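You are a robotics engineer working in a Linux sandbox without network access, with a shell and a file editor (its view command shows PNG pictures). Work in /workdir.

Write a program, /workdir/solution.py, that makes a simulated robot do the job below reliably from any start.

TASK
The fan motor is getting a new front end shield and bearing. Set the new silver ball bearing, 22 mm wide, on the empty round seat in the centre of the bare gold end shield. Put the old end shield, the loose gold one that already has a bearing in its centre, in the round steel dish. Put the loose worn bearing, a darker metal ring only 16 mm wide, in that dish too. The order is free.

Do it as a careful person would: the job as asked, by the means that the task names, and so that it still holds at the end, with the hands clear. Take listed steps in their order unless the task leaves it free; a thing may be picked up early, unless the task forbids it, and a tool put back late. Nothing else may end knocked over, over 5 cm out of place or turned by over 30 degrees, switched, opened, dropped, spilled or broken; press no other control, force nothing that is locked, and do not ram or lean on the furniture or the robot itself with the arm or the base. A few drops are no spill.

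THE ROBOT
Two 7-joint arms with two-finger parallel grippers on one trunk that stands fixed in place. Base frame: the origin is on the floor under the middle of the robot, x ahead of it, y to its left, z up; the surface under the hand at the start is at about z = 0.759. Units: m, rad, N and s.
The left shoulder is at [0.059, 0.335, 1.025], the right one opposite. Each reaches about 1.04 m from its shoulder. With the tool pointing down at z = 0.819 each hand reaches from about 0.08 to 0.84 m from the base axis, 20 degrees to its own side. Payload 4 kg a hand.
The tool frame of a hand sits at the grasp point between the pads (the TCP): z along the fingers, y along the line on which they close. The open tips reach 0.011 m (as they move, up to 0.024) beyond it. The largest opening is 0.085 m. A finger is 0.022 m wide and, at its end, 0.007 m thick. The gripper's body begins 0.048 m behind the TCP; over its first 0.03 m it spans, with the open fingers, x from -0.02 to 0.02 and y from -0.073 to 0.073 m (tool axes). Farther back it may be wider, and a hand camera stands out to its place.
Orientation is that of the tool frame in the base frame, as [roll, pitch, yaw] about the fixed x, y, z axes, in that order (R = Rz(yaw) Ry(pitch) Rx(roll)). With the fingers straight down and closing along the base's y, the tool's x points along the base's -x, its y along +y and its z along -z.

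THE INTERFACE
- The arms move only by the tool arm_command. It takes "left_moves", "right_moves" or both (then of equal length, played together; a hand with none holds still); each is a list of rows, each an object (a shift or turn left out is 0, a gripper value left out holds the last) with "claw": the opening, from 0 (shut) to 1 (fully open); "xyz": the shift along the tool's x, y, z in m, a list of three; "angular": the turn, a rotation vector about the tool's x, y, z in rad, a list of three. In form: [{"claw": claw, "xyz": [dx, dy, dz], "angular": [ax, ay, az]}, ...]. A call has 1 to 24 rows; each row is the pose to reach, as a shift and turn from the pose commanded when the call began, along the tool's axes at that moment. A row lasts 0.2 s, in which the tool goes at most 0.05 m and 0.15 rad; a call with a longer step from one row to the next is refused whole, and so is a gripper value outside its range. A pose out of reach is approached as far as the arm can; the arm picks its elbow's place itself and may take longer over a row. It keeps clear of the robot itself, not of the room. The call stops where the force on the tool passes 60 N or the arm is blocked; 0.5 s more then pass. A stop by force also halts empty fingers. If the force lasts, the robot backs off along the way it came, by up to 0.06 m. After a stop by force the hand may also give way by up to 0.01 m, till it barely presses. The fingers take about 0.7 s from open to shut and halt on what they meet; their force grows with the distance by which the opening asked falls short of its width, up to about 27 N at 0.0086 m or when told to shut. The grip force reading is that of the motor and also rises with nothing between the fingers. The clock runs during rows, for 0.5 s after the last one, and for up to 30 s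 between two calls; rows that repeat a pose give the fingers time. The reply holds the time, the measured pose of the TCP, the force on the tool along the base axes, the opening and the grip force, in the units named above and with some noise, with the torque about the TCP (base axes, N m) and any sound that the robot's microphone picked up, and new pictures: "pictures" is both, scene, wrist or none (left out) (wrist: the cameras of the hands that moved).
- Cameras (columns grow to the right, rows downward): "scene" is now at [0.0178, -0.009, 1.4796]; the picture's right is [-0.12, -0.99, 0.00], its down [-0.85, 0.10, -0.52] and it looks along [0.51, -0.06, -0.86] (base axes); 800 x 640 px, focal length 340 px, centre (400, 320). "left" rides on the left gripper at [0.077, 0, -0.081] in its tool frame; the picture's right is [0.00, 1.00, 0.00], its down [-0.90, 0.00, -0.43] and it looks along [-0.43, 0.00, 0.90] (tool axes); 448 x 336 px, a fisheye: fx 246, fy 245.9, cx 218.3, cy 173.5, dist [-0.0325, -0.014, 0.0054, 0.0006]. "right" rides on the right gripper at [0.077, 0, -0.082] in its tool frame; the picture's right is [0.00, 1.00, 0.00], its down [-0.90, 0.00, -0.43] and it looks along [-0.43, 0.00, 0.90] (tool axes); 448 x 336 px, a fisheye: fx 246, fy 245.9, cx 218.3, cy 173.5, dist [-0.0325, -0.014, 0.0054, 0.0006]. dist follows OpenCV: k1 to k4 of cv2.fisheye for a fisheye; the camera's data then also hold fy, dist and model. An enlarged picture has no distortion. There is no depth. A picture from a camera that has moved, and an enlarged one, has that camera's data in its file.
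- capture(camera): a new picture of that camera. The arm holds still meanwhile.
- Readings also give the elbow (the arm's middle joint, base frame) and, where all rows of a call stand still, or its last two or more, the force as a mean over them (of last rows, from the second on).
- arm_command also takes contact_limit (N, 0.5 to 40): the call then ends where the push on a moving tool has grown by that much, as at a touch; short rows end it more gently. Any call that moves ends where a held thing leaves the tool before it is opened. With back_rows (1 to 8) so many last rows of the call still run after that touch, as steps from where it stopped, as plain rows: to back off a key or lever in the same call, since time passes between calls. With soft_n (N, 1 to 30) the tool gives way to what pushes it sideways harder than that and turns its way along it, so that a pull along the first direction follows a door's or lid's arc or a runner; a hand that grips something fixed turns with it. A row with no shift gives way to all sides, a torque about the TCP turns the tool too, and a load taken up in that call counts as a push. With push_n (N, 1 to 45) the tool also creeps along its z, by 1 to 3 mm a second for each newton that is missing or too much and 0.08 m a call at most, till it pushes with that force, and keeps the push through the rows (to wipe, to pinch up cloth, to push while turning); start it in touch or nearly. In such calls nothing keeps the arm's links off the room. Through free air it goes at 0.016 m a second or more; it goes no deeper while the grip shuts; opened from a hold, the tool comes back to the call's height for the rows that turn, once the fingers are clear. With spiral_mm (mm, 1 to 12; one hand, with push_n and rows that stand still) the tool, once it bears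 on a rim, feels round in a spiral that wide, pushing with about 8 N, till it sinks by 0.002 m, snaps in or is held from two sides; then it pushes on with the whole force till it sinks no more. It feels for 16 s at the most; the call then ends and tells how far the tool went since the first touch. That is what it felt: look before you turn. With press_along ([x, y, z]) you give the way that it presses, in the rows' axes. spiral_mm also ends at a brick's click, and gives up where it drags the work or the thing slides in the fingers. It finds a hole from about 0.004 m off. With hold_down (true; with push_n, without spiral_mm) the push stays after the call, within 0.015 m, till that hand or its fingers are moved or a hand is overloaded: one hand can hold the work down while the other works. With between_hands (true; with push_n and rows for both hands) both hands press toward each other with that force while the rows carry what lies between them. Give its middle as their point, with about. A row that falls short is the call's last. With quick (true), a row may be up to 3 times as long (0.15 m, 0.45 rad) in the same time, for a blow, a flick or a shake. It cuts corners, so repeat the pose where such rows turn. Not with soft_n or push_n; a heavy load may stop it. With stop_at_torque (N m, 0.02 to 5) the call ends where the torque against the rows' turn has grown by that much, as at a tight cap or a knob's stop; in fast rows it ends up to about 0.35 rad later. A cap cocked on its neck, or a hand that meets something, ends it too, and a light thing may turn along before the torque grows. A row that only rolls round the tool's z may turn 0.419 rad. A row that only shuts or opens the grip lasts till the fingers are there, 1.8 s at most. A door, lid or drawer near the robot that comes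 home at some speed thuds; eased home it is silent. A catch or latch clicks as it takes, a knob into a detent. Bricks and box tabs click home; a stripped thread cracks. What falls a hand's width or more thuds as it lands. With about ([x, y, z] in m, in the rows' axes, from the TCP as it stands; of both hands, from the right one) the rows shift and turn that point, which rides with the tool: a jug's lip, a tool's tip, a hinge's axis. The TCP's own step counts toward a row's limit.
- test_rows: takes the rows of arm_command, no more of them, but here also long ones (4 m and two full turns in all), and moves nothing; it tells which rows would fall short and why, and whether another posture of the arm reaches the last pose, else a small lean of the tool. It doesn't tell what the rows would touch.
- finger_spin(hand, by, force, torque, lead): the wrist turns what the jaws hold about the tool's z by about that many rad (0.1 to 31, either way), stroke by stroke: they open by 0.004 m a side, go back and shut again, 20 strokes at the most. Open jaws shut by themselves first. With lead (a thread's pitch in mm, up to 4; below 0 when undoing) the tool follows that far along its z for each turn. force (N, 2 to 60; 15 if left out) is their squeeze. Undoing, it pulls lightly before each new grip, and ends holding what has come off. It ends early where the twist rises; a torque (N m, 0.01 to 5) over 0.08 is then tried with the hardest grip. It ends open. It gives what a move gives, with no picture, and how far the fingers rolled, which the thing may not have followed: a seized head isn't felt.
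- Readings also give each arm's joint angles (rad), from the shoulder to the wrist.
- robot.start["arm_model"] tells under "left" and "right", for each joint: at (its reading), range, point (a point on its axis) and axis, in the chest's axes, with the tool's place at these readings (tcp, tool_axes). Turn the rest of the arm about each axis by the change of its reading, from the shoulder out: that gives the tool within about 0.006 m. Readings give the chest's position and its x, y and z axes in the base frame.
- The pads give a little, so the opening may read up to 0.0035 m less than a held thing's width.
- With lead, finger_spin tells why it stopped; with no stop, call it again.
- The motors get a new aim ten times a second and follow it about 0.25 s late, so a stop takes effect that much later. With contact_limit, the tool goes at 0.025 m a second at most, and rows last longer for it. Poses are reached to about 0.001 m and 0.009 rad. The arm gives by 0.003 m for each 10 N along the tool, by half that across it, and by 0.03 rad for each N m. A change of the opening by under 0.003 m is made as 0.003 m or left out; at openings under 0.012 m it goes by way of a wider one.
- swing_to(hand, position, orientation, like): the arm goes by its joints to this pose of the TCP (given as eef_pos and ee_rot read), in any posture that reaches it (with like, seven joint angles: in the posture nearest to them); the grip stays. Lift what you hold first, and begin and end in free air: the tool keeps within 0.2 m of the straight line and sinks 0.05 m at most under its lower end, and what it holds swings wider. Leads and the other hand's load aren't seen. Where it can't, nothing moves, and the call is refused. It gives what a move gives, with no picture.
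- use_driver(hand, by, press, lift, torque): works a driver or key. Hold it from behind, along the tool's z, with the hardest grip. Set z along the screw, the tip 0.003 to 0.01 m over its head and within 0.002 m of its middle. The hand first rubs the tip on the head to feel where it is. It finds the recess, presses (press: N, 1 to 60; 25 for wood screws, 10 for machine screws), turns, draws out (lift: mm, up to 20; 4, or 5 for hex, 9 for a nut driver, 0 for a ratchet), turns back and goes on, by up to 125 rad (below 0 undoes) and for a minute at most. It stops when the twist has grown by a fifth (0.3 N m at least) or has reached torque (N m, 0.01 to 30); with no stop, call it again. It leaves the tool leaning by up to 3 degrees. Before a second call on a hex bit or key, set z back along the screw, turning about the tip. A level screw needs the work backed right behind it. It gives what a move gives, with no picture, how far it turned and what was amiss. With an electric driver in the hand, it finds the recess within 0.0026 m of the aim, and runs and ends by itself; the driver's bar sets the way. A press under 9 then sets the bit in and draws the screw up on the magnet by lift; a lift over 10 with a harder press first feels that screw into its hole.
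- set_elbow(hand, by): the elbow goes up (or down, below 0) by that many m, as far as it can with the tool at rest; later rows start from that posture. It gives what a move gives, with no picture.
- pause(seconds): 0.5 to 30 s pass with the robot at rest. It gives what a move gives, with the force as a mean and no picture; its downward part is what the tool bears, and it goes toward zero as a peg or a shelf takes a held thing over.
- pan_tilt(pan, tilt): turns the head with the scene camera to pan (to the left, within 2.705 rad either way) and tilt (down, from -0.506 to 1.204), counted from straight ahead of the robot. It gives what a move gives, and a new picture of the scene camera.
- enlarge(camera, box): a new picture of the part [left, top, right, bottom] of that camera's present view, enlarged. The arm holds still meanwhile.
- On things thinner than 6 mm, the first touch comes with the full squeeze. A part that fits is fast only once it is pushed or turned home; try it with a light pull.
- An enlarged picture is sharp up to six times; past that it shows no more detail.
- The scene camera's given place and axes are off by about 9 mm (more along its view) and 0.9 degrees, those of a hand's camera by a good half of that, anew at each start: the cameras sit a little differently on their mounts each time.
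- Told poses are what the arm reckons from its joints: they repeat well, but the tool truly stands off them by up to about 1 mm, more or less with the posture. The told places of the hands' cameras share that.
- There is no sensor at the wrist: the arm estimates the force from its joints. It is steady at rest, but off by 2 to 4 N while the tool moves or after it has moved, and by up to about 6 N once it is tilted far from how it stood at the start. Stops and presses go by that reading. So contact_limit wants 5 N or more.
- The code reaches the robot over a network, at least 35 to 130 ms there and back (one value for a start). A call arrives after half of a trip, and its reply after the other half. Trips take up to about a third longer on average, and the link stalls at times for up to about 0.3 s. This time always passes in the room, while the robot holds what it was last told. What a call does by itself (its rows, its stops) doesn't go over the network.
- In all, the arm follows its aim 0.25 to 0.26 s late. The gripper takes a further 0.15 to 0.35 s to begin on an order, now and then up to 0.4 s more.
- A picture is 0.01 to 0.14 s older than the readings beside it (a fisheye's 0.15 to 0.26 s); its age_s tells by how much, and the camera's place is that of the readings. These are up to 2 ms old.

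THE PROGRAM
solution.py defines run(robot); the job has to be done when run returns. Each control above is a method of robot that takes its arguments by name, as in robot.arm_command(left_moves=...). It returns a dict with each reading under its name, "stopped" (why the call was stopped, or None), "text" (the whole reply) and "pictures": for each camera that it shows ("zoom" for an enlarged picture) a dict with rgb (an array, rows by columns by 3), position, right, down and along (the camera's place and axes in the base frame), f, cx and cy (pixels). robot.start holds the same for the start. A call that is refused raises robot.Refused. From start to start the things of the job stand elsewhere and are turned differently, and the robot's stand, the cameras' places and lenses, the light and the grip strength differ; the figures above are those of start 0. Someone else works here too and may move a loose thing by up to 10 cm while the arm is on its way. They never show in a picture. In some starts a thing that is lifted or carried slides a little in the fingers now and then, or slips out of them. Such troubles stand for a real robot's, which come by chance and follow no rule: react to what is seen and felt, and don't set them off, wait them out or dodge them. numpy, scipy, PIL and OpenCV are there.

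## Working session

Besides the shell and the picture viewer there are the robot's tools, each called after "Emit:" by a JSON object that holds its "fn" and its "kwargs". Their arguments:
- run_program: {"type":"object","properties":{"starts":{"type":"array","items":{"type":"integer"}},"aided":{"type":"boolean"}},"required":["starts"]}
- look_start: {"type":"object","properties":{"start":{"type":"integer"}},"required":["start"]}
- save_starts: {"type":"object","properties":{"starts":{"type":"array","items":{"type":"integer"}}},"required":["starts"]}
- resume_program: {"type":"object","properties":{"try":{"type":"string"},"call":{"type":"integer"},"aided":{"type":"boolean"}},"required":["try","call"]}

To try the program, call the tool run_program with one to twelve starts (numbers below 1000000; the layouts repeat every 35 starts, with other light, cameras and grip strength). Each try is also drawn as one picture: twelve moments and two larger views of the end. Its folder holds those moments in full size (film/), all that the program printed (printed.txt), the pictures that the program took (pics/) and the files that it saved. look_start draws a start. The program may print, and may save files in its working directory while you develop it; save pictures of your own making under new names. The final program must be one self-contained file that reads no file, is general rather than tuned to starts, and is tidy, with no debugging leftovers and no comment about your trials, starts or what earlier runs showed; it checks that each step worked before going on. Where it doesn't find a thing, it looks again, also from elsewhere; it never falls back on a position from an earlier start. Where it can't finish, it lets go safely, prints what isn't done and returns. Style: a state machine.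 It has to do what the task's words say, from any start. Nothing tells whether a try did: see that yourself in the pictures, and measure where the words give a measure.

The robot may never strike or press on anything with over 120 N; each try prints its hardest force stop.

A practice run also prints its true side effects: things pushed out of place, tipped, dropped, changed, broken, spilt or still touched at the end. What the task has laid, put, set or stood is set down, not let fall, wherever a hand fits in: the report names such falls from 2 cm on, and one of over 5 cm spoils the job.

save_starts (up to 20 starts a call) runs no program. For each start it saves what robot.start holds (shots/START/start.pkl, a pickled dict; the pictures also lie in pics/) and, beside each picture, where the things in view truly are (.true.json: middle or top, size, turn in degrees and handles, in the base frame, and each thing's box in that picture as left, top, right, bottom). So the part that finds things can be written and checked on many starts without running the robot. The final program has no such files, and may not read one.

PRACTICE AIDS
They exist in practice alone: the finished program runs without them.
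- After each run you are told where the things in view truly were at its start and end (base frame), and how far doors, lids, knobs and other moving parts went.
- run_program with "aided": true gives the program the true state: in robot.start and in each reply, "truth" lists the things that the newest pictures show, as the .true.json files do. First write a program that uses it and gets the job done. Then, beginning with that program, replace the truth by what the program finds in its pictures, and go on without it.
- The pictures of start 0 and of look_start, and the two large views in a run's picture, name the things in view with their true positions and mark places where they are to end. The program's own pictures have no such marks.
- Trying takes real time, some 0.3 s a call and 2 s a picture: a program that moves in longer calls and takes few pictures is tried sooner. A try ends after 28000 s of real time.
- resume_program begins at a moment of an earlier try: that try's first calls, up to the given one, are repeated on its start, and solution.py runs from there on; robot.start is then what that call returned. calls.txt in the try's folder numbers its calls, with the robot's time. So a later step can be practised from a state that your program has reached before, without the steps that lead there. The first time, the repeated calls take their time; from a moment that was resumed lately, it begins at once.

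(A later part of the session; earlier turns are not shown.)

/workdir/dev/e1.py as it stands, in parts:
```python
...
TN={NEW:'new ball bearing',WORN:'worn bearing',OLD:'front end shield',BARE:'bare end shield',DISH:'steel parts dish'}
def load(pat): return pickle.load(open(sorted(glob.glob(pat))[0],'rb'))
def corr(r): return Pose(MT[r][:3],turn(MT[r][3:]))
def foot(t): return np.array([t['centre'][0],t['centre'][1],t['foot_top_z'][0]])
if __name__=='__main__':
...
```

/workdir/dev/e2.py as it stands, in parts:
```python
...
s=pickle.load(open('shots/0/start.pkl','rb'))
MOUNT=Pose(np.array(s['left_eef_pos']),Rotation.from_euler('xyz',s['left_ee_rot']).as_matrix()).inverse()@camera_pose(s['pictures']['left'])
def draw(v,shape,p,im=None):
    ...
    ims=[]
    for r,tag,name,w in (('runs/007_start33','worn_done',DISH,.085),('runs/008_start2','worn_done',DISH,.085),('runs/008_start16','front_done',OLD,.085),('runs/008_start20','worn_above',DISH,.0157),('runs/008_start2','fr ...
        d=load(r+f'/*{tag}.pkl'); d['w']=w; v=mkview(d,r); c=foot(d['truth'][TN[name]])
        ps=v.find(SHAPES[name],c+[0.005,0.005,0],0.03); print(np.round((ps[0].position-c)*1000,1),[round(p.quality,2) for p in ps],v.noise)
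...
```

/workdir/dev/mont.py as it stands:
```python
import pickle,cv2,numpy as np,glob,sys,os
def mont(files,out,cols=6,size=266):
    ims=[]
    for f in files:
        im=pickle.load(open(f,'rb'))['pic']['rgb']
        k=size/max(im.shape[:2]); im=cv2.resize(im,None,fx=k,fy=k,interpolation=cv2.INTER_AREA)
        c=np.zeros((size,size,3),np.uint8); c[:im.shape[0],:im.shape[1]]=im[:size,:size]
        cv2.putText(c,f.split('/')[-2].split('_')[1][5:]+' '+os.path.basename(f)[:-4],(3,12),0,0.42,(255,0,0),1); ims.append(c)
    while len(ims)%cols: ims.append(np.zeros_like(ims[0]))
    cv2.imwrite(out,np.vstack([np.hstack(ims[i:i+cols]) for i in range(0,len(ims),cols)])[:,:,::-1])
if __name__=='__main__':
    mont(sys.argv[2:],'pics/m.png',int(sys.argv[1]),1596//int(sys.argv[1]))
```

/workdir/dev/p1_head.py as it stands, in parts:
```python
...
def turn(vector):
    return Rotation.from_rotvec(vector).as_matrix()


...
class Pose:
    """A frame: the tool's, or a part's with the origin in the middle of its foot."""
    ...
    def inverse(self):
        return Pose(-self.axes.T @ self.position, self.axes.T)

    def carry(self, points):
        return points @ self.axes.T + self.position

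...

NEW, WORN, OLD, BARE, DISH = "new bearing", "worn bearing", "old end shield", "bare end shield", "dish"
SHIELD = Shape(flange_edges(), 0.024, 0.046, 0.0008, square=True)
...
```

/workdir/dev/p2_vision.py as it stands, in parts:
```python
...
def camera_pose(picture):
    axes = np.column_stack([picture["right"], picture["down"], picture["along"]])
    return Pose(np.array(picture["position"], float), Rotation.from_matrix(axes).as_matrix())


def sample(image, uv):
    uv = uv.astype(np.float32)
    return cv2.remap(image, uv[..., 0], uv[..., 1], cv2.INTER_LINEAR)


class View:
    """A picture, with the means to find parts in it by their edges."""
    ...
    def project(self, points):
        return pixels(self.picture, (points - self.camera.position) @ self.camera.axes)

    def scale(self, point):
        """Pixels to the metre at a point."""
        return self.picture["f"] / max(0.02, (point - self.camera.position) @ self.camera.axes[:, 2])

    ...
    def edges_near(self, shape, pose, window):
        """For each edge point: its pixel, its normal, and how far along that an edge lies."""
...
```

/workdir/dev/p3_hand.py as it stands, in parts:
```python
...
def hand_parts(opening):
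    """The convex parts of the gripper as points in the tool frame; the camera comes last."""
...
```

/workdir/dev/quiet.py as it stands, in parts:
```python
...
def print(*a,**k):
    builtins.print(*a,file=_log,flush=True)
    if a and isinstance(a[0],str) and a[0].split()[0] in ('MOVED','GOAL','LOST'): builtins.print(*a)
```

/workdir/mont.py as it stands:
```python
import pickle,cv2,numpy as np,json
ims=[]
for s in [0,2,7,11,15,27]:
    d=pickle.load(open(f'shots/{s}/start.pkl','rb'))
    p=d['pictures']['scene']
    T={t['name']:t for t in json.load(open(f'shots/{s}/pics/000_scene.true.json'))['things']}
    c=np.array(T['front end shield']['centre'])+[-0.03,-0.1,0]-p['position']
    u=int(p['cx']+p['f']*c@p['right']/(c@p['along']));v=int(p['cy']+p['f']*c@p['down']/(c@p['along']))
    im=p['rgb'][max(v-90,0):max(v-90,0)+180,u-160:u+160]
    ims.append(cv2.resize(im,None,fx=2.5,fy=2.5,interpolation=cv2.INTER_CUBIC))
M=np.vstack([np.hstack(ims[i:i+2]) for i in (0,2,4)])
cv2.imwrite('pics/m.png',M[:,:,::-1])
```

```bash
cd /workdir; python3 dev/e2.py; ls runs/008_start2; cat dev/v0.py | head -150; cat runs/008_start15/log.txt | cut -c1-200 | head -100
```

```text
[  2.9 -22.5   0.8] [np.float64(0.34), np.float64(0.2)] 0.7795780301094055
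[ 5.7 -0.2  0.1] [np.float64(0.53)] 0.7687322497367859
[ 0.2  0.1 -0.5] [np.float64(0.5), np.float64(0.2)] 1.1157586574554443
[ 0.6 -1.1 -0.5] [np.float64(0.83)] 0.6644604206085205
[1.5 0.6 0.3] [np.float64(0.74)] 0.8270629048347473
[ 1.7  1.2 -1.2] [np.float64(0.37), np.float64(0.2)] 0.6553835868835449
00_over.pkl
00_over_z0.pkl
00_over_z1.pkl
00_scene.pkl
00_scene_z0.pkl
00_scene_z1.pkl
01_cal.pkl
02_cal.pkl
03_cal.pkl
04_cal.pkl
05_new_hover.pkl
06_new_low.pkl
07_new_down.pkl
08_new_held.pkl
09_new_above.pkl
10_new_near.pkl
11_new_done.pkl
12_worn_hover.pkl
13_worn_low.pkl
14_worn_down.pkl
15_worn_held.pkl
16_worn_above.pkl
17_worn_near.pkl
18_worn_done.pkl
19_front_hover.pkl
20_front_low.pkl
21_front_down.pkl
22_front_held.pkl
23_front_above.pkl
24_front_near.pkl
25_front_done.pkl
calls.txt
film
film.png
log.txt
pics
printed.txt
solution.py
import pickle,glob,cv2,numpy as np
from scipy.optimize import least_squares
from scipy import ndimage as ndi
from scipy.spatial.transform import Rotation as Rot
def load(pat): return pickle.load(open(sorted(glob.glob(pat))[0],'rb'))
class View:
    def __init__(s,pic,mount=np.zeros(6)):
        s.pic=pic; A=np.column_stack([pic['right'],pic['down'],pic['along']]); A=Rot.from_matrix(A).as_matrix()
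        s.position=pic['position']+A@mount[:3]; s.axes=A@Rot.from_rotvec(mount[3:]).as_matrix()
        s.img=pic['rgb'].astype(np.float32)
    def project(s,X):
        p=s.pic; c=(X-s.position)@s.axes
        return np.stack([p['cx']+p['f']*c[...,0]/c[...,2],p['cy']+p['f']*c[...,1]/c[...,2]],-1)
    def sample(s,uv,img=None):
        uv=uv.astype(np.float32); return cv2.remap(s.img if img is None else img,uv[...,0],uv[...,1],cv2.INTER_LINEAR,borderMode=cv2.BORDER_REPLICATE)
    def rect(s,c,z,half,res,yaw=0):
        a=np.arange(-half,half+res/2,res); X,Y=np.meshgrid(a,a)
        x=c[0]+X*np.cos(yaw)-Y*np.sin(yaw); y=c[1]+X*np.sin(yaw)+Y*np.cos(yaw)
        return s.sample(s.project(np.stack([x,y,np.full_like(x,z)],-1)))
def ring(r,z,n,c=(0,0)):
    t=np.linspace(0,2*np.pi,n,endpoint=False)
    return np.column_stack([c[0]+r*np.cos(t),c[1]+r*np.sin(t),np.full(n,z),-np.sin(t),np.cos(t),np.zeros(n)])
NEW=np.vstack([ring(r,0.007,40) for r in (0.00392,0.0058,0.00911,0.01065)])
def search(v,M,c,half,res):
    best=None; a=np.arange(-half-0.012,half+0.012+res/2,res)
    im=cv2.GaussianBlur(v.rect(c,c[2]+M[0,2],half+0.012,res),(0,0),1)
    g=cv2.Sobel(im,-1,1,0)/8+1j*cv2.Sobel(im,-1,0,1)/8; t=(g*g).sum(2)/((abs(g)**2).sum(2)+20)
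    n=int(0.012/res); K=np.zeros((2*n+1,2*n+1),complex); ij=np.round(M[:,:2]/res).astype(int)+n
    np.add.at(K,(ij[:,1],ij[:,0]),-(M[:,3]+1j*M[:,4])**2/len(M))
    S=cv2.filter2D(t.real.astype('f'),-1,K.real.astype('f'))+cv2.filter2D(t.imag.astype('f'),-1,K.imag.astype('f'))
    i,j=np.unravel_index(S.argmax(),S.shape); return c+[a[j],a[i],0]
def fit(v,M,c,free=(0,1,2),wins=(0.0009,0.0005,0.0003),R=np.eye(3),ret=False):
    x=np.r_[c,0,0,0.]; free=list(free)
    def place(x):
        Q=Rot.from_rotvec(x[3:]).as_matrix()@R; return M[:,:3]@Q.T+x[:3],M[:,3:]@Q.T
    for w in wins:
        P,T=place(x); uv=v.project(P); d=v.project(P+1e-4*T)-uv; n=d[:,::-1]*[1,-1]; n/=np.linalg.norm(n,axis=1)[:,None]
        k=v.pic['f']/((x[:3]-v.position)@v.axes[:,2]); m=max(2,int(w*k*2)); o=np.arange(-m-2,m+3)*0.5
        pr=v.sample(uv[:,None]+o[None,:,None]*n[:,None],cv2.GaussianBlur(v.img,(0,0),0.8))
        g=np.linalg.norm(pr[:,2:]-pr[:,:-2],axis=2); i=g[:,1:-1].argmax(1)+1; r=np.arange(len(M))
        a,b,c_=g[r,i-1],g[r,i],g[r,i+1]; ok=(b>=a)&(b>=c_)&(b>4)
        off=o[i+1]+0.25*(a-c_)/np.minimum(a-2*b+c_,-1e-6); E=uv+off[:,None]*n
        def res(y):
            z=x.copy(); z[free]=y; return (((v.project(place(z)[0])-E)*n).sum(1))[ok]
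        s=least_squares(res,x[free],loss='cauchy',f_scale=max(0.5,w*k/4),x_scale=1e-3); x[free]=s.x
    e=np.full(len(M),np.nan); e[ok]=res(s.x)/k
    return (x,e) if ret else x
def calibrate(run,scale=False,verbose=False):
    obs=[]
    for f in sorted(glob.glob(run+'/0[1-6]_*.pkl')):
        if 'cal' not in f and 'new_hover' not in f and 'new_low' not in f: continue
        d=pickle.load(open(f,'rb')); v=View(d['pic']); c=np.array(d['truth']['new ball bearing']['centre']); c[2]=0.76
        x,e=fit(v,NEW,search(v,NEW,c,0.015,0.0003),ret=True)
        obs.append((v.position,v.axes,(x[:3]+[0,0,0.007]-v.position)@v.axes))
        if verbose: print(f[-16:],np.round((x[:3]-c)*1000,2),np.round(np.nanmedian(e.reshape(4,-1),1)*1000,3),np.isfinite(e).mean())
    def res(y):
        Rm=Rot.from_rotvec(y[3:6]).as_matrix()
        return np.concatenate([(p+A@(y[:3]+Rm@q*(1+y[9]))-y[6:9])/0.0002 for p,A,q in obs]+[y[:3]/0.004,y[3:6]/0.008,[(y[8]-0.767)/0.0005,y[9]/(0.05 if scale else 1e-5)]])
    s=least_squares(res,np.r_[np.zeros(6),c,0],x_scale=1e-3)
    if verbose or scale: print(run,'mount',np.round(s.x[:3]*1000,1),np.round(np.degrees(s.x[3:6]),2),'err',np.round((s.x[6:9]-c)*1000,2),'scale',round(s.x[9],4),'rms',round(np.sqrt(np.mean(s.fun[:-8]**2))*0.2,3))
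    return s.x[:6]
if __name__=='__main__':
    runs=sorted(glob.glob('runs/00[78]_start*'))
    calibrate(runs[0],verbose=True)
    for r in runs: calibrate(r,scale=True)
right go [ 0.32   -0.2817  1.08  ] err [0.2 0.3 0.2] [-0.001 -0.004 -0.001] None q [-1.4  0.4 -2.   1.8  0.3  1.5  2.5] el [ 0.08 -0.48  1.42] w 0.0853
right go [ 0.3  -0.42  1.05] err [-1.1 -0.5 -0.7] [-0.005  0.002  0.001] None q [-1.6  0.7 -2.   1.9  0.6  1.5  2.6] el [ 0.03 -0.58  1.36] w 0.0853
left go [0.33  0.552 1.05 ] err [-0.5  0.1  0.2] [-0.002  0.    -0.   ] None q [-0.5  0.1  0.3  1.7 -0.   1.3 -2.4] el [0.1  0.36 1.44] w 0.0853
swing [-0.318, -0.028, 0.019, 2.012, -0.108, 0.916, 0.391] 12.5
left go [0.42 0.15 0.98] err [-0.1  1.1 -0.4] [0.002 0.005 0.007] None q [ 0.1  0.1 -0.4  2.1  0.1  0.6 -0.2] el [0.1  0.33 1.44] w 0.0853
left go [ 0.68  -0.029  0.99 ] err [ 0.9  0.9 -1.1] [ 0.003 -0.006 -0.002] None q [ 0.4  0.7 -0.3  1.1  0.4  0.9 -0.4] el [0.32 0.22 1.34] w 0.0853
left go [0.66  0.08  0.923] err [-0.1 -0.6 -0.5] [-0.006  0.004  0.002] None q [ 0.2  0.8 -0.4  1.1  0.3  1.  -0.2] el [0.35 0.27 1.32] w 0.0853
settle [0.0003 0.0006 0.    ] [0. 0. 0.] [ 0.004 -0.002 -0.   ] [0. 0. 0.]
left go [0.66  0.08  0.833] err [-0.3 -0.9  0.5] [-0.001  0.001  0.   ] None q [ 0.2  0.9 -0.4  1.3  0.5  0.9  0.3] el [0.39 0.28 1.29] w 0.0853
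settle [-0.0001  0.     -0.0003] [0.     0.     0.0001] [0. 0. 0.] [0. 0. 0.]
left go [0.66  0.08  0.833] err [ 0.   0.4 -0.5] [-0.001  0.001 -0.002] None q [ 0.3  0.9 -0.1  1.3  0.1  0.8 -0.7] el [0.37 0.24 1.3 ] w 0.0853
settle [ 0.0001 -0.0002  0.0001] [0.     0.     0.0001] [-0.0005  0.0016  0.0032] [0. 0. 0.]
left go [0.66  0.08  0.833] err [ 0.  -1.  -0.1] [ 0.003 -0.001 -0.003] None q [ 0.3  0.7 -0.1  1.7  0.4  0.2 -0.4] el [0.33 0.24 1.33] w 0.0853
settle [0.     0.0006 0.    ] [ 0.      0.     -0.0001] [ 0.0016 -0.002  -0.0025] [0. 0. 0.]
== new ball bearing [0.66  0.08  0.763] az -22.991165025790345 tilt 12.000000000000002
left go [0.6584 0.0807 0.8665] err [-0.9 -0.6 -0. ] [-0.007 -0.002  0.007] None q [ 0.3  0.8 -0.2  1.2  0.2  0.9 -0.1] el [0.36 0.25 1.31] w 0.0355
left go [0.6584 0.0807 0.8015] err [ 0.6 -0.4  0.6] [ 0.004  0.001 -0.   ] None q [ 0.3  0.9 -0.2  1.3  0.2  0.8 -0.1] el [0.38 0.24 1.28] w 0.0355
left go [0.6584 0.0807 0.7865] err [ 0.2  0.  -0.6] [ 0.004  0.001 -0.   ] None q [ 0.3  0.9 -0.2  1.3  0.2  0.7 -0.1] el [0.38 0.23 1.28] w 0.0355
claw 0 0.0215 33.7
left go [0.6587 0.0807 0.8462] err [-1.1 -0.8 -0.3] [-0.006 -0.001 -0.   ] None q [ 0.3  0.8 -0.2  1.3  0.2  0.8 -0.1] el [0.36 0.25 1.3 ] w 0.0215
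held [0.659 0.08  0.824] 0 0.0215 34.0 expect [0.6591 0.0797 0.8201]
left go [ 0.6389 -0.0021  0.8482] err [ 0.3  0.7 -1. ] [ 0.     0.002 -0.005] None q [ 0.4  0.9 -0.2  1.2  0.2  0.9 -0.1] el [0.36 0.2  1.29] w 0.0215
above [ 0.641 -0.003  0.825] 0 0.0215 [ 0.64  -0.003  0.772] [ 0.655 -0.234  0.781]
left go [ 0.6389 -0.0021  0.8052] err [ 0.1  0.4 -0.4] [0.004 0.001 0.006] None q [ 0.4  0.9 -0.2  1.2  0.2  0.8 -0.1] el [0.37 0.19 1.27] w 0.0215
left go [ 0.6389 -0.0021  0.7892] err [ 0.3 -0.   4.2] [ 0.002  0.002 -0.004] None q [ 0.4  1.  -0.2  1.2  0.2  0.8 -0.1] el [0.38 0.19 1.27] w 0.0215
placed [ 0.0003 -0.      0.0002]
claw 0.3764705882352941 0.0315 0.1
left go [ 0.6392 -0.0021  0.8734] err [-0.9  0.2 -3.9] [-0.001 -0.007 -0.003] None q [ 0.4  0.9 -0.2  1.1  0.2  1.  -0.1] el [0.36 0.2  1.3 ] w 0.0315
claw 1 0.0853 0.0
done [ 0.641 -0.003  0.771] 0 [ 0.64  -0.003  0.772]
== worn bearing [0.771 0.098 0.763] az -18.410803953085743 tilt 35.0
left go [0.7632 0.1006 0.8667] err [-0.1  0.1  0.2] [-0.     0.    -0.002] None q [ 0.2  0.8 -0.1  1.4  0.2  0.3 -0.2] el [0.36 0.26 1.31] w 0.0295
left go [0.7632 0.1006 0.8017] err [ 0.2 -0.9  0.8] [ 0.002  0.    -0.   ] None q [ 0.3  0.9 -0.1  1.4  0.2  0.2 -0.2] el [0.39 0.24 1.28] w 0.0295
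left go [0.7632 0.1006 0.7867] err [-0.1 -0.3 -0.2] [ 0.002  0.    -0.   ] None q [ 0.3  1.  -0.1  1.4  0.2  0.2 -0.2] el [0.39 0.24 1.27] w 0.0295
claw 0 0.0155 33.6
left go [0.7635 0.1012 0.8465] err [ 0.2 -0.5 -0.7] [0.003 0.    0.003] None q [ 0.3  0.9 -0.1  1.4  0.2  0.3 -0.2] el [0.37 0.25 1.3 ] w 0.0155
held [0.771 0.098 0.822] 2 0.0155 34.0 expect [0.771  0.0976 0.819 ]
left go [ 0.677  -0.2543  0.8555] err [ 7.8 35.8  0.4] [ 0.024  0.005 -0.037] stopped in row 10 (left hand): the held thing left the tool; q [ 0.7  1.1 -0.2  0.9  0.2  0.6 -0.1] el [0.35 0.11 1.23] w 
above [ 0.739 -0.184  0.763] 180 0.0 [ 0.641 -0.003  0.772] [ 0.655 -0.234  0.781]
LOST
left go [ 0.677  -0.2543  0.9505] err [ 0.9 -0.   0.8] [-0.006  0.     0.001] None q [ 0.7  1.  -0.2  0.7  0.2  0.9 -0.1] el [0.34 0.1  1.24] w 0.0853
== worn bearing [ 0.739 -0.184  0.763] az -37.352151410905414 tilt 35.0
left go [ 0.7325 -0.179   0.8667] err [-1.2 -0.2  0.5] [ 0.005 -0.002  0.001] None q [ 0.6  1.1 -0.2  0.8  0.2  0.6 -0.1] el [0.37 0.13 1.22] w 0.0305
left go [ 0.7325 -0.179   0.8017] err [5.8 2.6 7.7] [ 0.008  0.012 -0.004] None q [ 0.6  1.2 -0.1  0.9  0.2  0.5 -0.1] el [0.38 0.12 1.2 ] w 0.0305
left go [ 0.7325 -0.179   0.7867] err [-1.3 -2.6  3. ] [ 0.001 -0.004 -0.002] None q [ 0.6  1.2 -0.1  0.9  0.2  0.5 -0.1] el [0.38 0.12 1.19] w 0.0335
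claw 0 0.0235 23.2
left go [ 0.7295 -0.1827  0.848 ] err [-0.5  3.  -7.1] [ 0.    -0.011 -0.002] None q [ 0.6  1.1 -0.2  0.9  0.2  0.6 -0.1] el [0.38 0.12 1.21] w 0.0
held [ 0.735 -0.19   0.763] 180 0.0 24.8 expect [ 0.7389 -0.1814  0.8136]
left go [ 0.6732 -0.2578  0.857 ] err [-0.3  0.7 -0.1] [-0.007  0.     0.001] None q [ 0.7  1.1 -0.2  0.8  0.2  0.6 -0.1] el [0.35 0.09 1.21] w 0.0
above [ 0.735 -0.19   0.763] 180 0.0 [ 0.641 -0.003  0.772] [ 0.661 -0.242  0.781]
LOST
left go [ 0.6732 -0.2578  0.952 ] err [-0.5 -1.   0.2] [-0.003 -0.004  0.003] None q [ 0.7  1.  -0.2  0.6  0.2  0.9 -0.1] el [0.34 0.1  1.24] w 0.0853
== worn bearing [ 0.735 -0.19   0.763] az -37.833886162850646 tilt 35.0
left go [ 0.7285 -0.185   0.8667] err [-0.1 -0.2 -0.4] [ 0.003  0.003 -0.002] None q [ 0.6  1.1 -0.1  0.8  0.2  0.6 -0.1] el [0.37 0.12 1.22] w 0.03
left go [ 0.7285 -0.185   0.8017] err [-0.7 -0.7  1.2] [-0.002  0.002  0.004] None q [ 0.6  1.2 -0.1  0.9  0.2  0.5 -0.1] el [0.38 0.12 1.19] w 0.0305
left go [ 0.7285 -0.185   0.7867] err [-0.4 -0.5  9.5] [-0.008  0.003  0.001] stopped in row 4 (left hand): the force on the tool changed  q [ 0.6  1.2 -0.1  0.9  0.2  0.5 -0.1] el [0.38 0.12 1.19] w 
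claw 0 0.0095 34.1
left go [ 0.7302 -0.1866  0.8669] err [ -0.6   1.7 -12.2] [ 0.017 -0.021  0.012] None q [ 0.6  1.1 -0.1  0.8  0.2  0.7 -0.1] el [0.37 0.12 1.21] w 0.0027
held [ 0.735 -0.19   0.763] 180 0.0027 29.3 expect [ 0.7338 -0.1881  0.8086]
left go [ 0.684  -0.2654  0.876 ] err [-1.1 -0.4  0.6] [ 0.004  0.004 -0.003] None q [ 0.7  1.1 -0.2  0.7  0.2  0.7 -0.1] el [0.35 0.08 1.2 ] w 0.0027
above [ 0.735 -0.19   0.763] 180 0.0027 [ 0.641 -0.003  0.772] [ 0.642 -0.309  0.816]
LOST
left go [ 0.684  -0.2654  0.971 ] err [1.9 0.8 0. ] [-0.003 -0.006  0.001] None q [ 0.7  1.1 -0.2  0.5  0.2  1.  -0. ] el [0.34 0.09 1.22] w 0.0853
== front end shield [0.79  0.001 0.772] az -38.0 tilt 29.999999999999996
left go [0.7897 0.0012 0.8675] err [-1.2 -1.6 -0.6] [-0.002  0.003 -0.002] None q [ 0.3  1.  -0.3  0.9  0.1  0.7  0.2] el [0.41 0.24 1.24] w 0.0853
left go [0.7897 0.0012 0.8175] err [0.6 1.2 0. ] [-0.002  0.003 -0.002] None q [ 0.3  1.1 -0.3  1.   0.1  0.6  0.3] el [0.42 0.24 1.22] w 0.0853
left go [0.7897 0.0012 0.7875] err [ 0.4 -0.2  0. ] [ 0.005 -0.002  0.002] None q [ 0.3  1.1 -0.3  1.   0.1  0.6  0.3] el [0.43 0.24 1.2 ] w 0.0853
claw 0 0.0693 33.6
left go [0.7902 0.0011 0.8479] err [-0.7 -0.1 -0.4] [-0.     0.001 -0.   ] None q [ 0.3  1.1 -0.3  0.9  0.1  0.7  0.3] el [0.41 0.24 1.23] w 0.0693
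held [0.789 0.001 0.832] 0 0.0693 33.3 expect [0.7893 0.0011 0.8195]
left go [ 0.6431 -0.288   0.8569] err [ 0.6  0.8 -0.4] [ 0.003 -0.004  0.002] None q [ 0.8  1.2 -0.1  0.6  0.2  0.8 -0. ] el [0.34 0.06 1.19] w 0.0693
above [ 0.643 -0.288  0.841] 0 0.0693 [ 0.641 -0.003  0.772] [ 0.651 -0.297  0.781]
left go [ 0.6431 -0.288   0.8139] err [ 0.3 -0.2 -0.1] [-0.001 -0.002  0.002] None q [ 0.8  1.2 -0.1  0.6  0.2  0.8 -0.1] el [0.35 0.06 1.17] w 0.0693
left go [ 0.6431 -0.288   0.7979] err [ 1.5 -0.7  4.3] [ 0.004  0.007 -0.006] None q [ 0.8  1.2 -0.1  0.7  0.2  0.7 -0.1] el [0.35 0.06 1.17] w 0.0693
placed [ 0.0015 -0.0007  0.0003]
claw 0.9529411764705881 0.0815 0.0
left go [ 0.6445 -0.2886  0.8822] err [-1.   0.7 -5.4] [-0.006  0.001 -0.001] None q [ 0.8  1.2 -0.1  0.6  0.2  0.9 -0. ] el [0.34 0.07 1.19] w 0.0815
claw 1 0.0853 0.0
done [ 0.644 -0.288  0.786] 0 [ 0.64279639 -0.2882421   0.781     ]
left go [0.42 0.2  1.  ] err [ 0.6  0.8 -0.6] [-0.005  0.002  0.004] None q [ 0.4  0.   0.   2.   0.   0.8 -0.1] el [0.08 0.33 1.45] w 0.0853
```

View /workdir/pics/m.png

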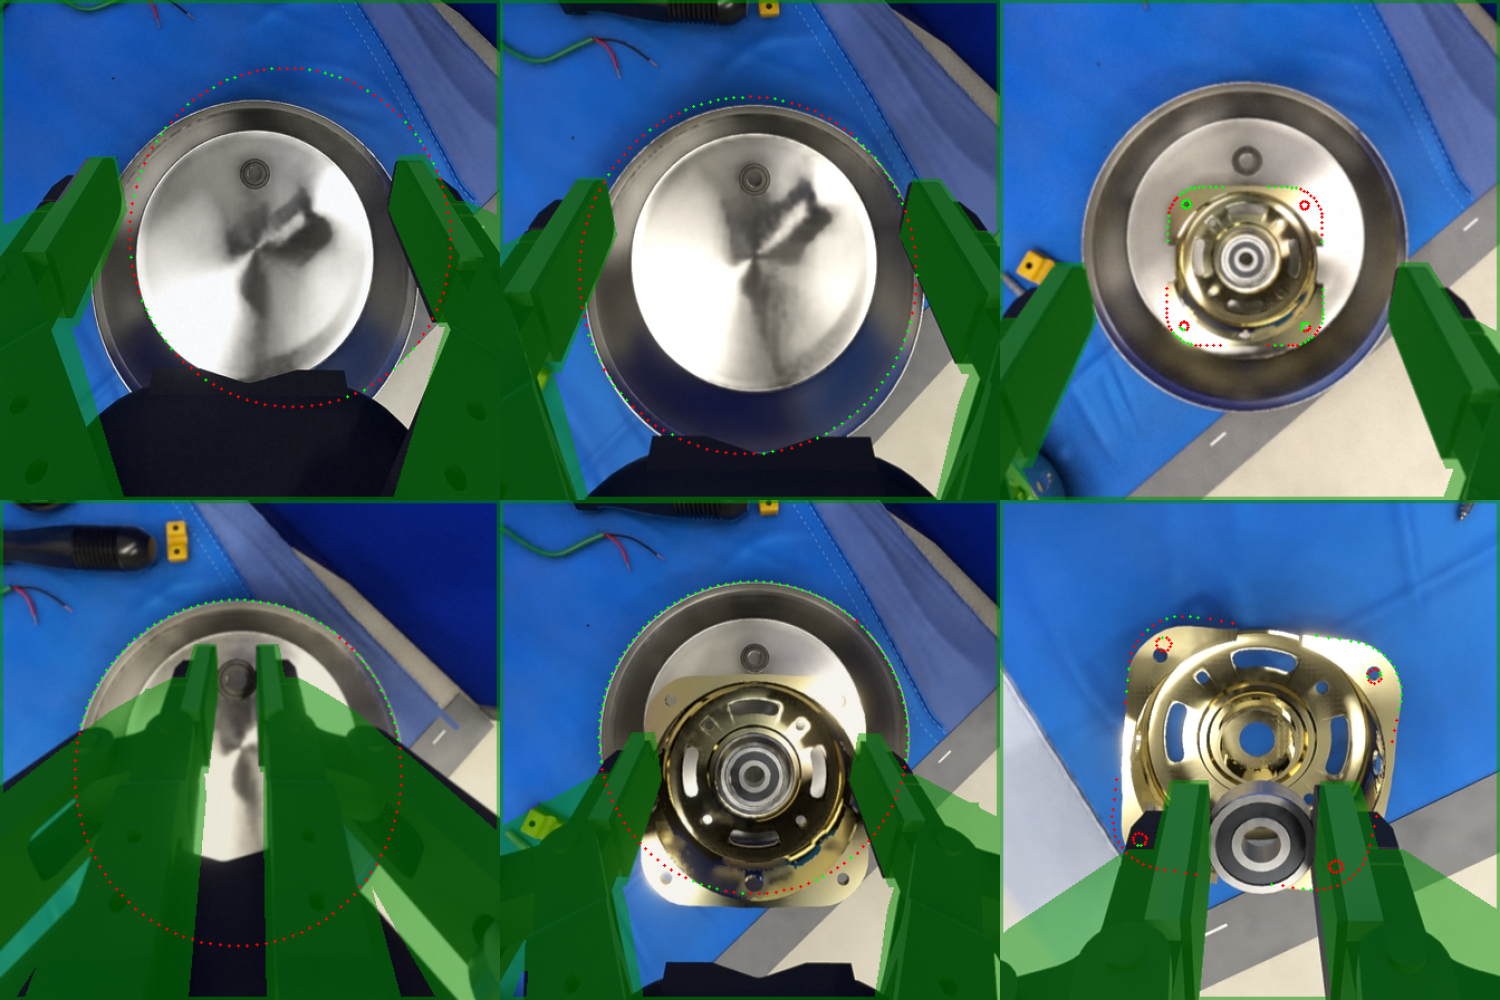

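View /workdir/start0/pics/000_scene.png

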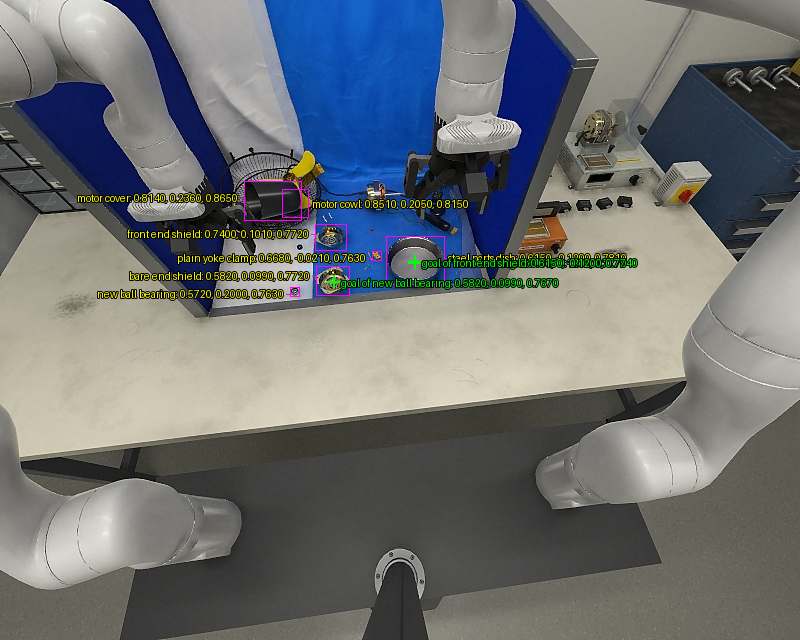

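```bash
cd /workdir; python3 dev/mont.py 2 runs/008_start2/00_scene_z0.pkl runs/008_start2/00_scene_z1.pkl runs/008_start17/00_scene_z0.pkl runs/008_start17/00_scene_z1.pkl; python3 - <<'E'
import pickle,json
d=pickle.load(open('runs/008_start2/25_front_done.pkl','rb'))
for k,t in d['truth'].items(): print(k,t['centre'],t['size'] if 'size' in t else '',t.get('yaw'))
E
grep -h -B3 -A2 "LOST" runs/00[78]*/log.txt | cut -c1-170 | grep -v "^--" | grep -E "held|above|stopped" | head -30
```

```text
steel parts dish [0.631, -0.199, 0.781] [0.15, 0.146, 0.042] 0.0
front end shield [0.622, -0.19, 0.786] [0.071, 0.071, 0.024] -43.0
held [0.771 0.098 0.822] 2 0.0155 34.0 expect [0.771  0.0976 0.819 ]
left go [ 0.677  -0.2543  0.8555] err [ 7.8 35.8  0.4] [ 0.024  0.005 -0.037] stopped in row 10 (left hand): the held thing left the tool; q [ 0.7  1.1 -0.2  0.9  0.2  0.
above [ 0.739 -0.184  0.763] 180 0.0 [ 0.641 -0.003  0.772] [ 0.655 -0.234  0.781]
held [ 0.735 -0.19   0.763] 180 0.0 24.8 expect [ 0.7389 -0.1814  0.8136]
above [ 0.735 -0.19   0.763] 180 0.0 [ 0.641 -0.003  0.772] [ 0.661 -0.242  0.781]
held [ 0.735 -0.19   0.763] 180 0.0027 29.3 expect [ 0.7338 -0.1881  0.8086]
above [ 0.735 -0.19   0.763] 180 0.0027 [ 0.641 -0.003  0.772] [ 0.642 -0.309  0.816]
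held [0.747 0.094 0.772] 0 0.0 27.6 expect [0.74   0.1011 0.8191]
left go [ 0.6049 -0.1113  0.8564] err [119.9 190.5  -8.8] [ 0.013  0.005 -0.025] stopped in row 1 (left hand): the held thing left the tool;  q [ 0.1  0.9 -0.3  1.4  0.1 
above [0.747 0.094 0.772] 0 0.0 [0.584 0.071 0.772] [ 0.615 -0.12   0.781]
held [0.823 0.195 0.763] 0 0.0 33.3 expect [0.8176 0.1997 0.8188]
above [0.823 0.195 0.763] 0 0.0 [0.695 0.079 0.772] [ 0.715 -0.12   0.781]Traceback (most recent call last):
  File "<stdin>", line 3, in <module>
KeyError: 'centre'
```

View /workdir/pics/m.png

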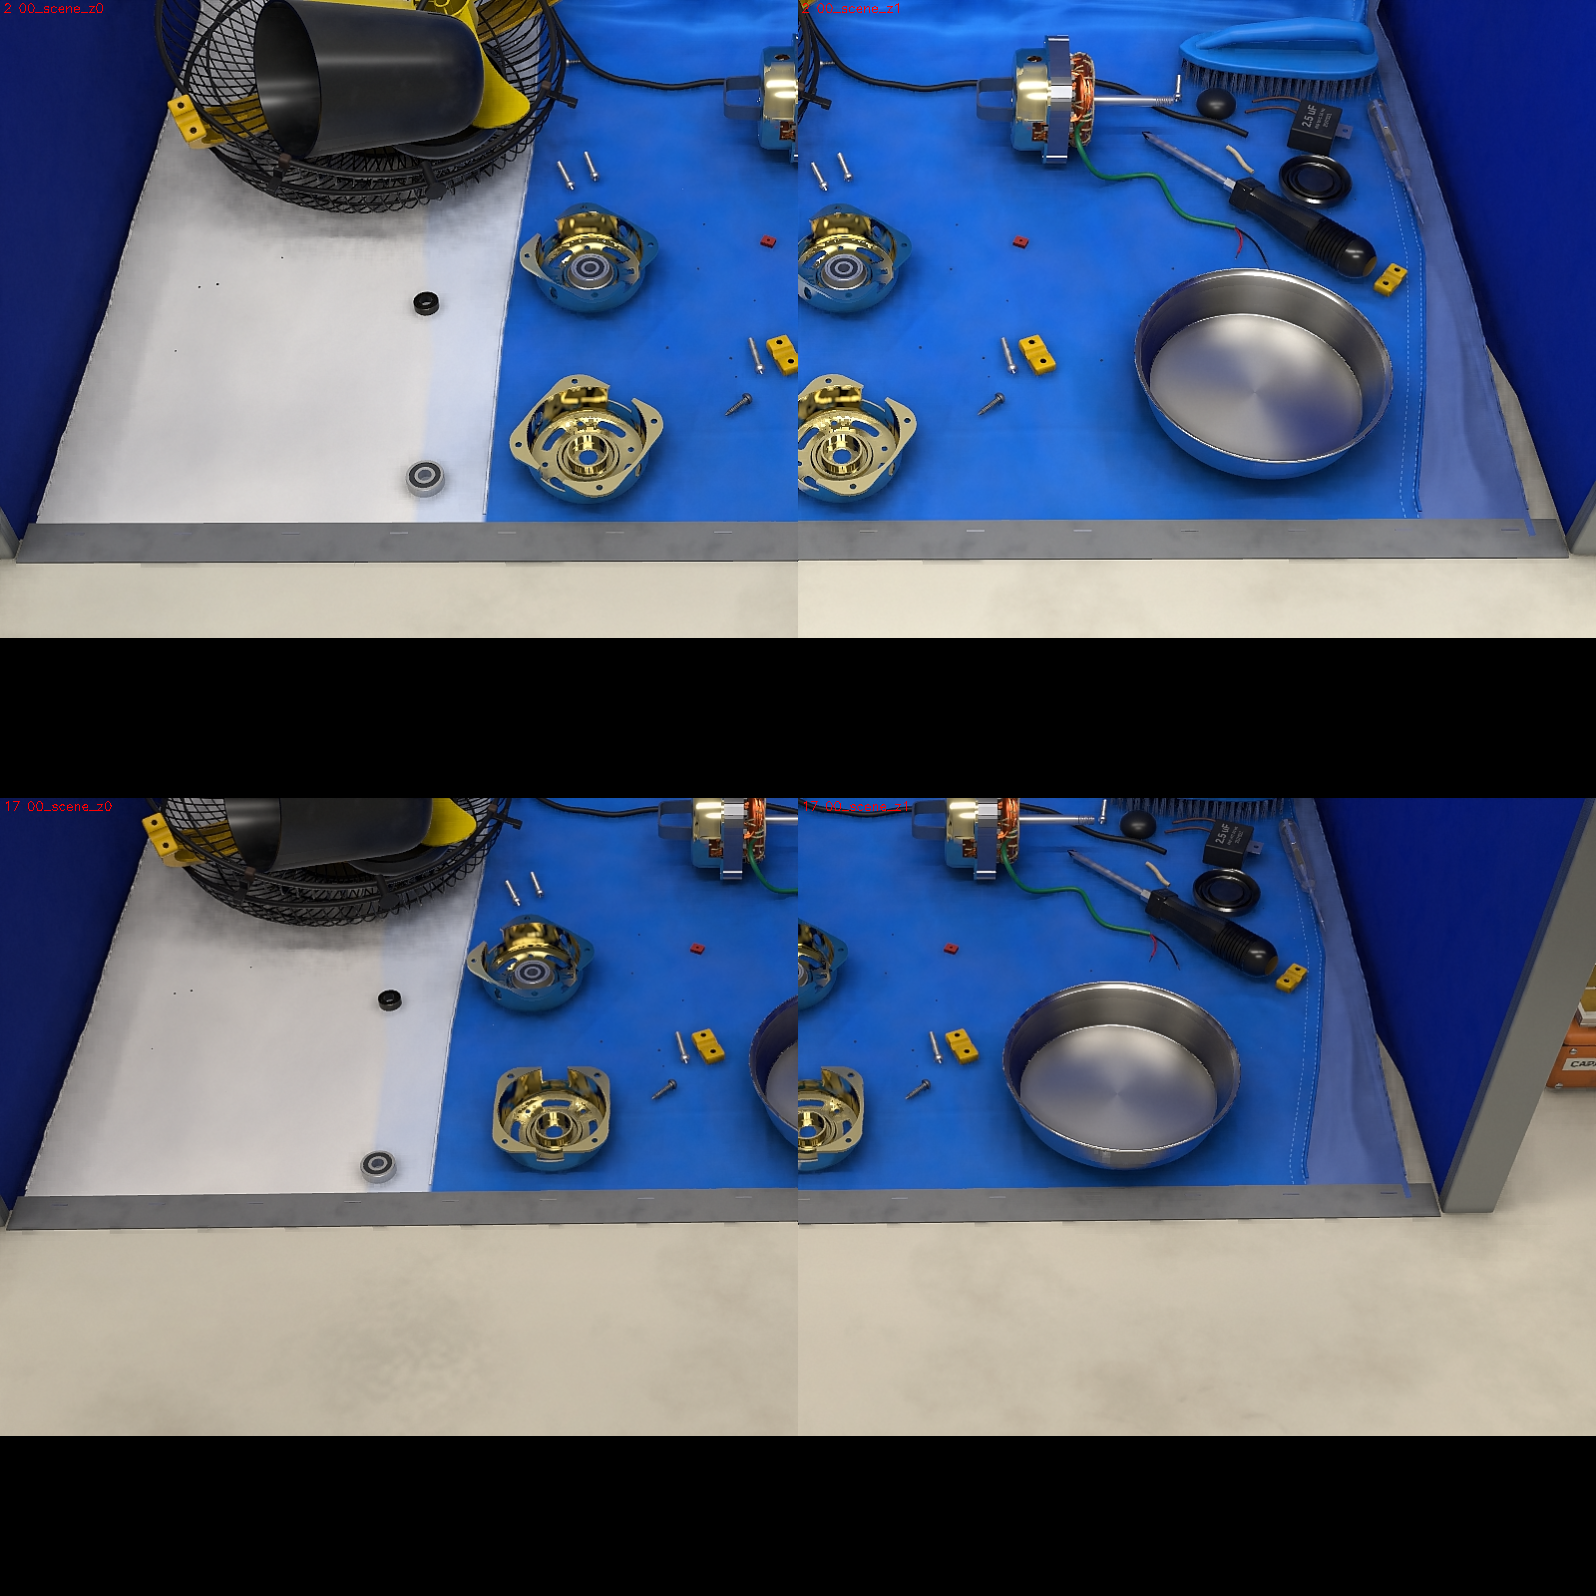

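```bash
cd /workdir; cat > dev/e3.py <<'E'
exec(open('dev/e2.py').read().split("if __name__")[0])
# radial profiles of the dish and the shields' centres
def prof(r,tag,name,z,r0,r1,a0,a1):
    d=load(r+f'/*{tag}.pkl'); v=View(d['pic'],corr(r)); c=foot(d['truth'][TN[name]]); c[2]=z
    rr=np.linspace(r0,r1,300); a=np.linspace(a0,a1,600)
    P=c+np.stack([rr[:,None]*np.cos(a),rr[:,None]*np.sin(a),0*rr[:,None]*a],-1)
    im=sample(d['pic']['rgb'],v.project(P)).copy()
    for k in np.arange(np.ceil(r0*200)/200,r1,0.005):
        y=int((k-r0)/(r1-r0)*299); cv2.line(im,(0,y),(30,y),(255,0,0)); cv2.putText(im,'%d'%round(k*1000),(32,y+4),0,0.4,(255,0,0))
    return im
ims=[prof('runs/008_start2','worn_done',DISH,0.802,0.055,0.085,-np.pi,np.pi),prof('runs/008_start16','front_done',DISH,0.802,0.055,0.085,-np.pi,np.pi),
prof('runs/008_start2','worn_done',DISH,0.774,0.05,0.08,-np.pi,np.pi),prof('runs/008_start16','front_done',DISH,0.774,0.05,0.08,-np.pi,np.pi),
prof('runs/008_start2','front_hover',OLD,0.766,0.0,0.02,-np.pi,np.pi),prof('runs/008_start17','front_hover',OLD,0.766,0.0,0.02,-np.pi,np.pi),
prof('runs/008_start2','new_above',BARE,0.767,0.0,0.02,-np.pi,np.pi),prof('runs/008_start17','new_above',BARE,0.767,0.0,0.02,-np.pi,np.pi)]
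cv2.imwrite('pics/m.png',np.vstack([np.hstack(ims[i:i+2]) for i in range(0,8,2)])[:,:,::-1])
E
python3 dev/e3.py
```

```text
Traceback (most recent call last):
  File "/workdir/dev/e3.py", line 1, in <module>
    exec(open('dev/e2.py').read().split("if __name__")[0])
    ~~~~^^^^^^^^^^^^^^^^^^^^^^^^^^^^^^^^^^^^^^^^^^^^^^^^^^
  File "<string>", line 1
    exec(open('dev/e1.py').read().split("
                                        ^
SyntaxError: unterminated string literal (detected at line 1)
```

View /workdir/pics/m.png

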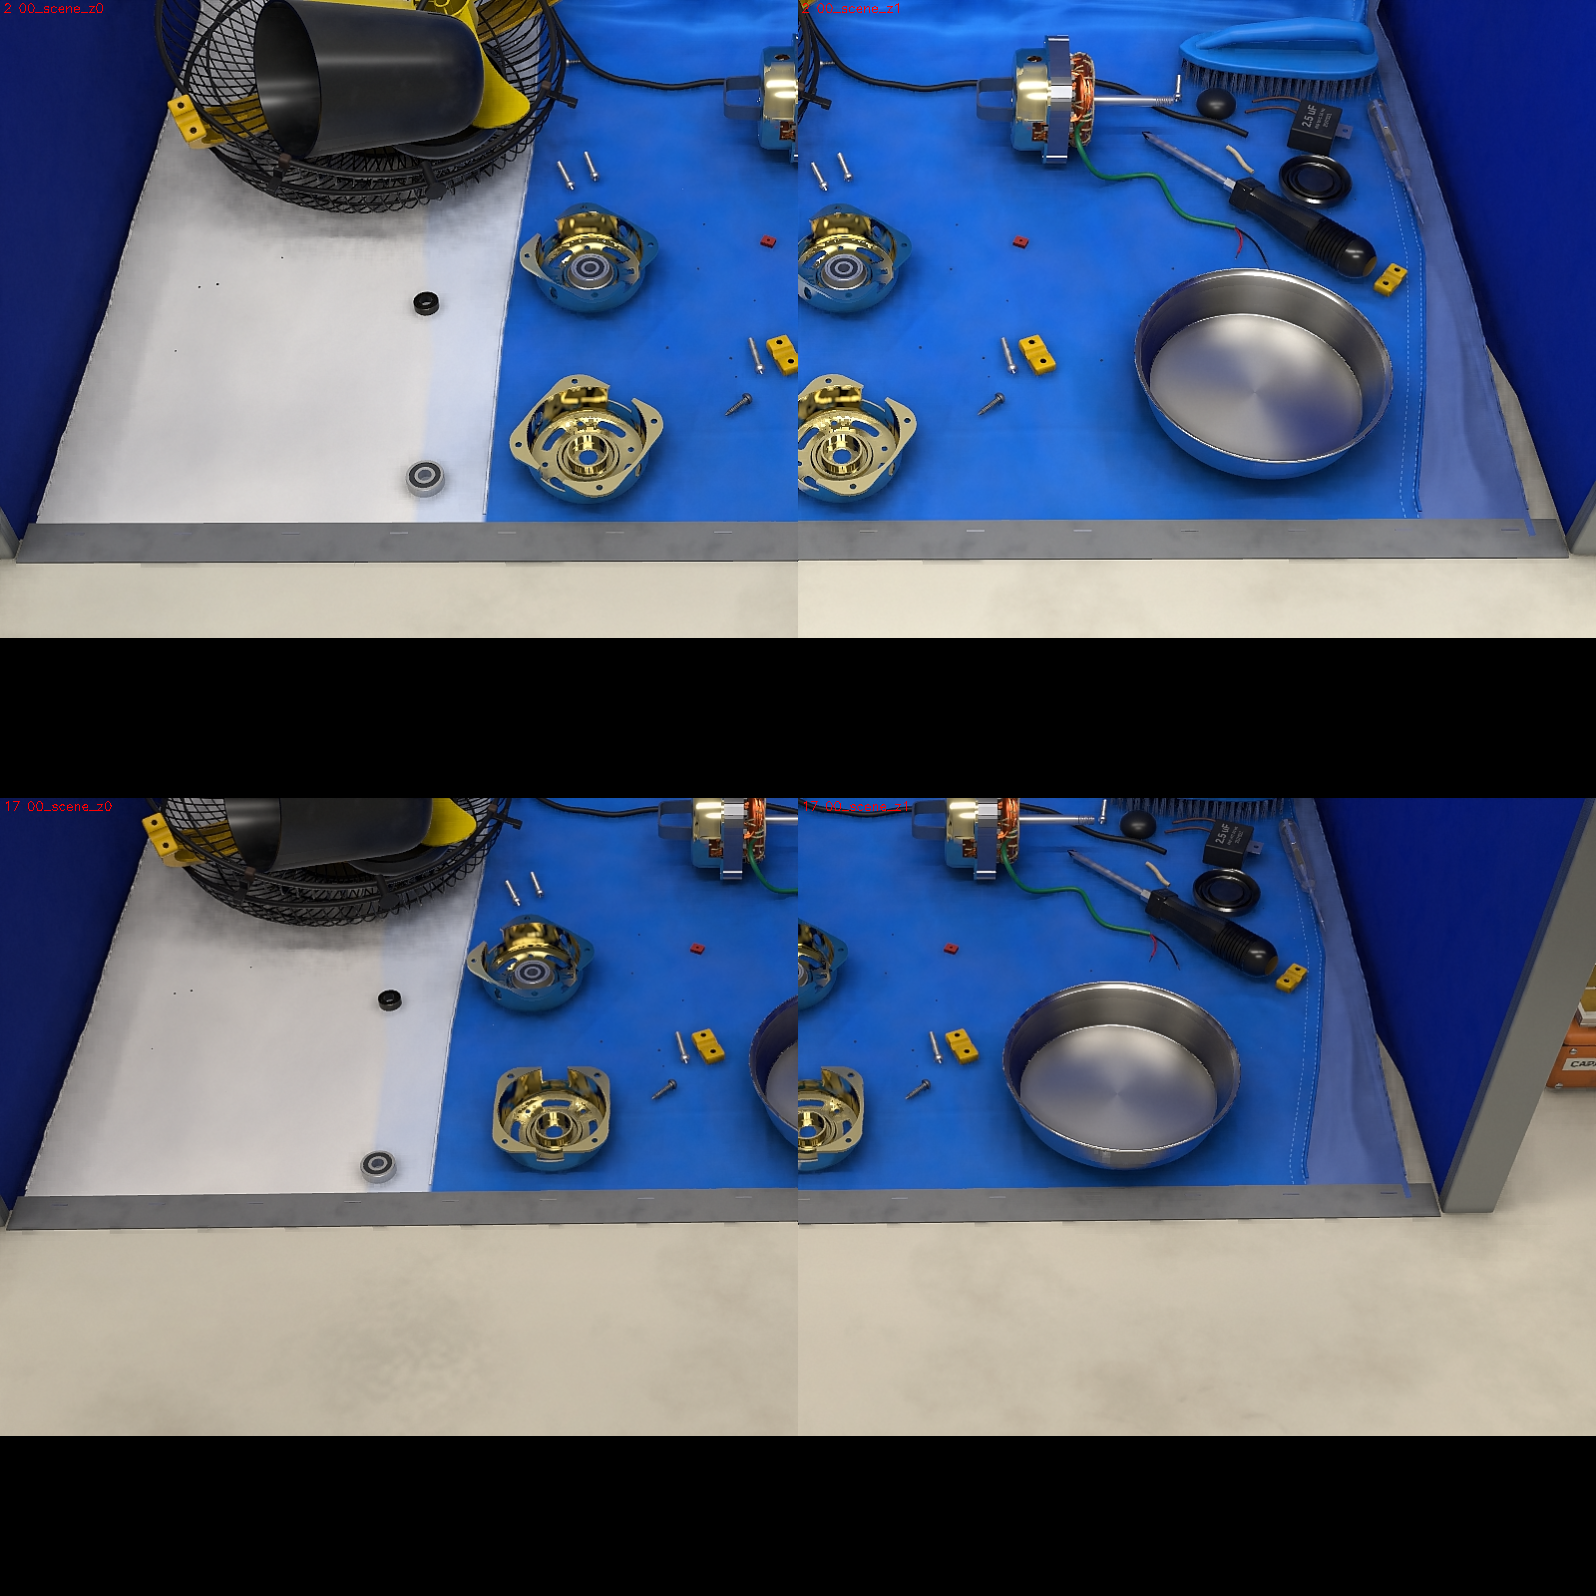

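```bash
cd /workdir; cat > dev/ev.py <<'E'
import pickle,glob,time,sys
exec(open('/workdir/dev/p1_head.py').read()+open('/workdir/dev/p2_vision.py').read()+open('/workdir/dev/p3_hand.py').read())
MT=pickle.load(open('/workdir/dev/mounts.pkl','rb'))
TN={NEW:'new ball bearing',WORN:'worn bearing',OLD:'front end shield',BARE:'bare end shield',DISH:'steel parts dish'}
def load(pat): return pickle.load(open(sorted(glob.glob(pat))[0],'rb'))
def corr(r): return Pose(MT[r][:3],turn(MT[r][3:]))
def foot(t): return np.array([t['centre'][0],t['centre'][1],t['foot_top_z'][0]])
s=pickle.load(open('/workdir/shots/0/start.pkl','rb'))
MOUNT=Pose(np.array(s['left_eef_pos']),Rotation.from_euler('xyz',s['left_ee_rot']).as_matrix()).inverse()@camera_pose(s['pictures']['left'])
def blockers(d):
    tool=camera_pose(d['pic'])@MOUNT.inverse()
    return [tool.carry(p) for p in hand_parts(d.get('w',0.085))[:-1]]
def mkview(d,r): return View(d['pic'],corr(r),blockers(d))
def draw(v,shape,p,im=None):
    if im is None:
        im=v.picture['rgb'].copy(); im[v.clear<0.5]=im[v.clear<0.5]//2+np.uint8([0,70,0])
    if p is None: return im
    tol=max(0.9,0.5*shape.grain*v.scale(p.position))
    uv,n,o,f,vis=v.edges_near(shape,p,1.5*tol)
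    for q,g in zip(uv,f&(abs(o)<tol)): cv2.circle(im,(int(round(q[0])),int(round(q[1]))),1,(0,255,0) if g else (255,0,0),-1)
    return im
def grid(ims,cols,size=400):
    ims=[cv2.resize(cv2.copyMakeBorder(i,0,max(i.shape[:2])-i.shape[0],0,max(i.shape[:2])-i.shape[1],0),(size,size),interpolation=cv2.INTER_AREA) for i in ims]
    while len(ims)%cols: ims.append(ims[0]*0)
    cv2.imwrite('/workdir/pics/m.png',np.vstack([np.hstack(ims[i:i+cols]) for i in range(0,len(ims),cols)])[:,:,::-1])
E
sed -i '1s/.*/from ev import */' dev/e3.py; python3 dev/e3.py
```

```text
(no output)
```

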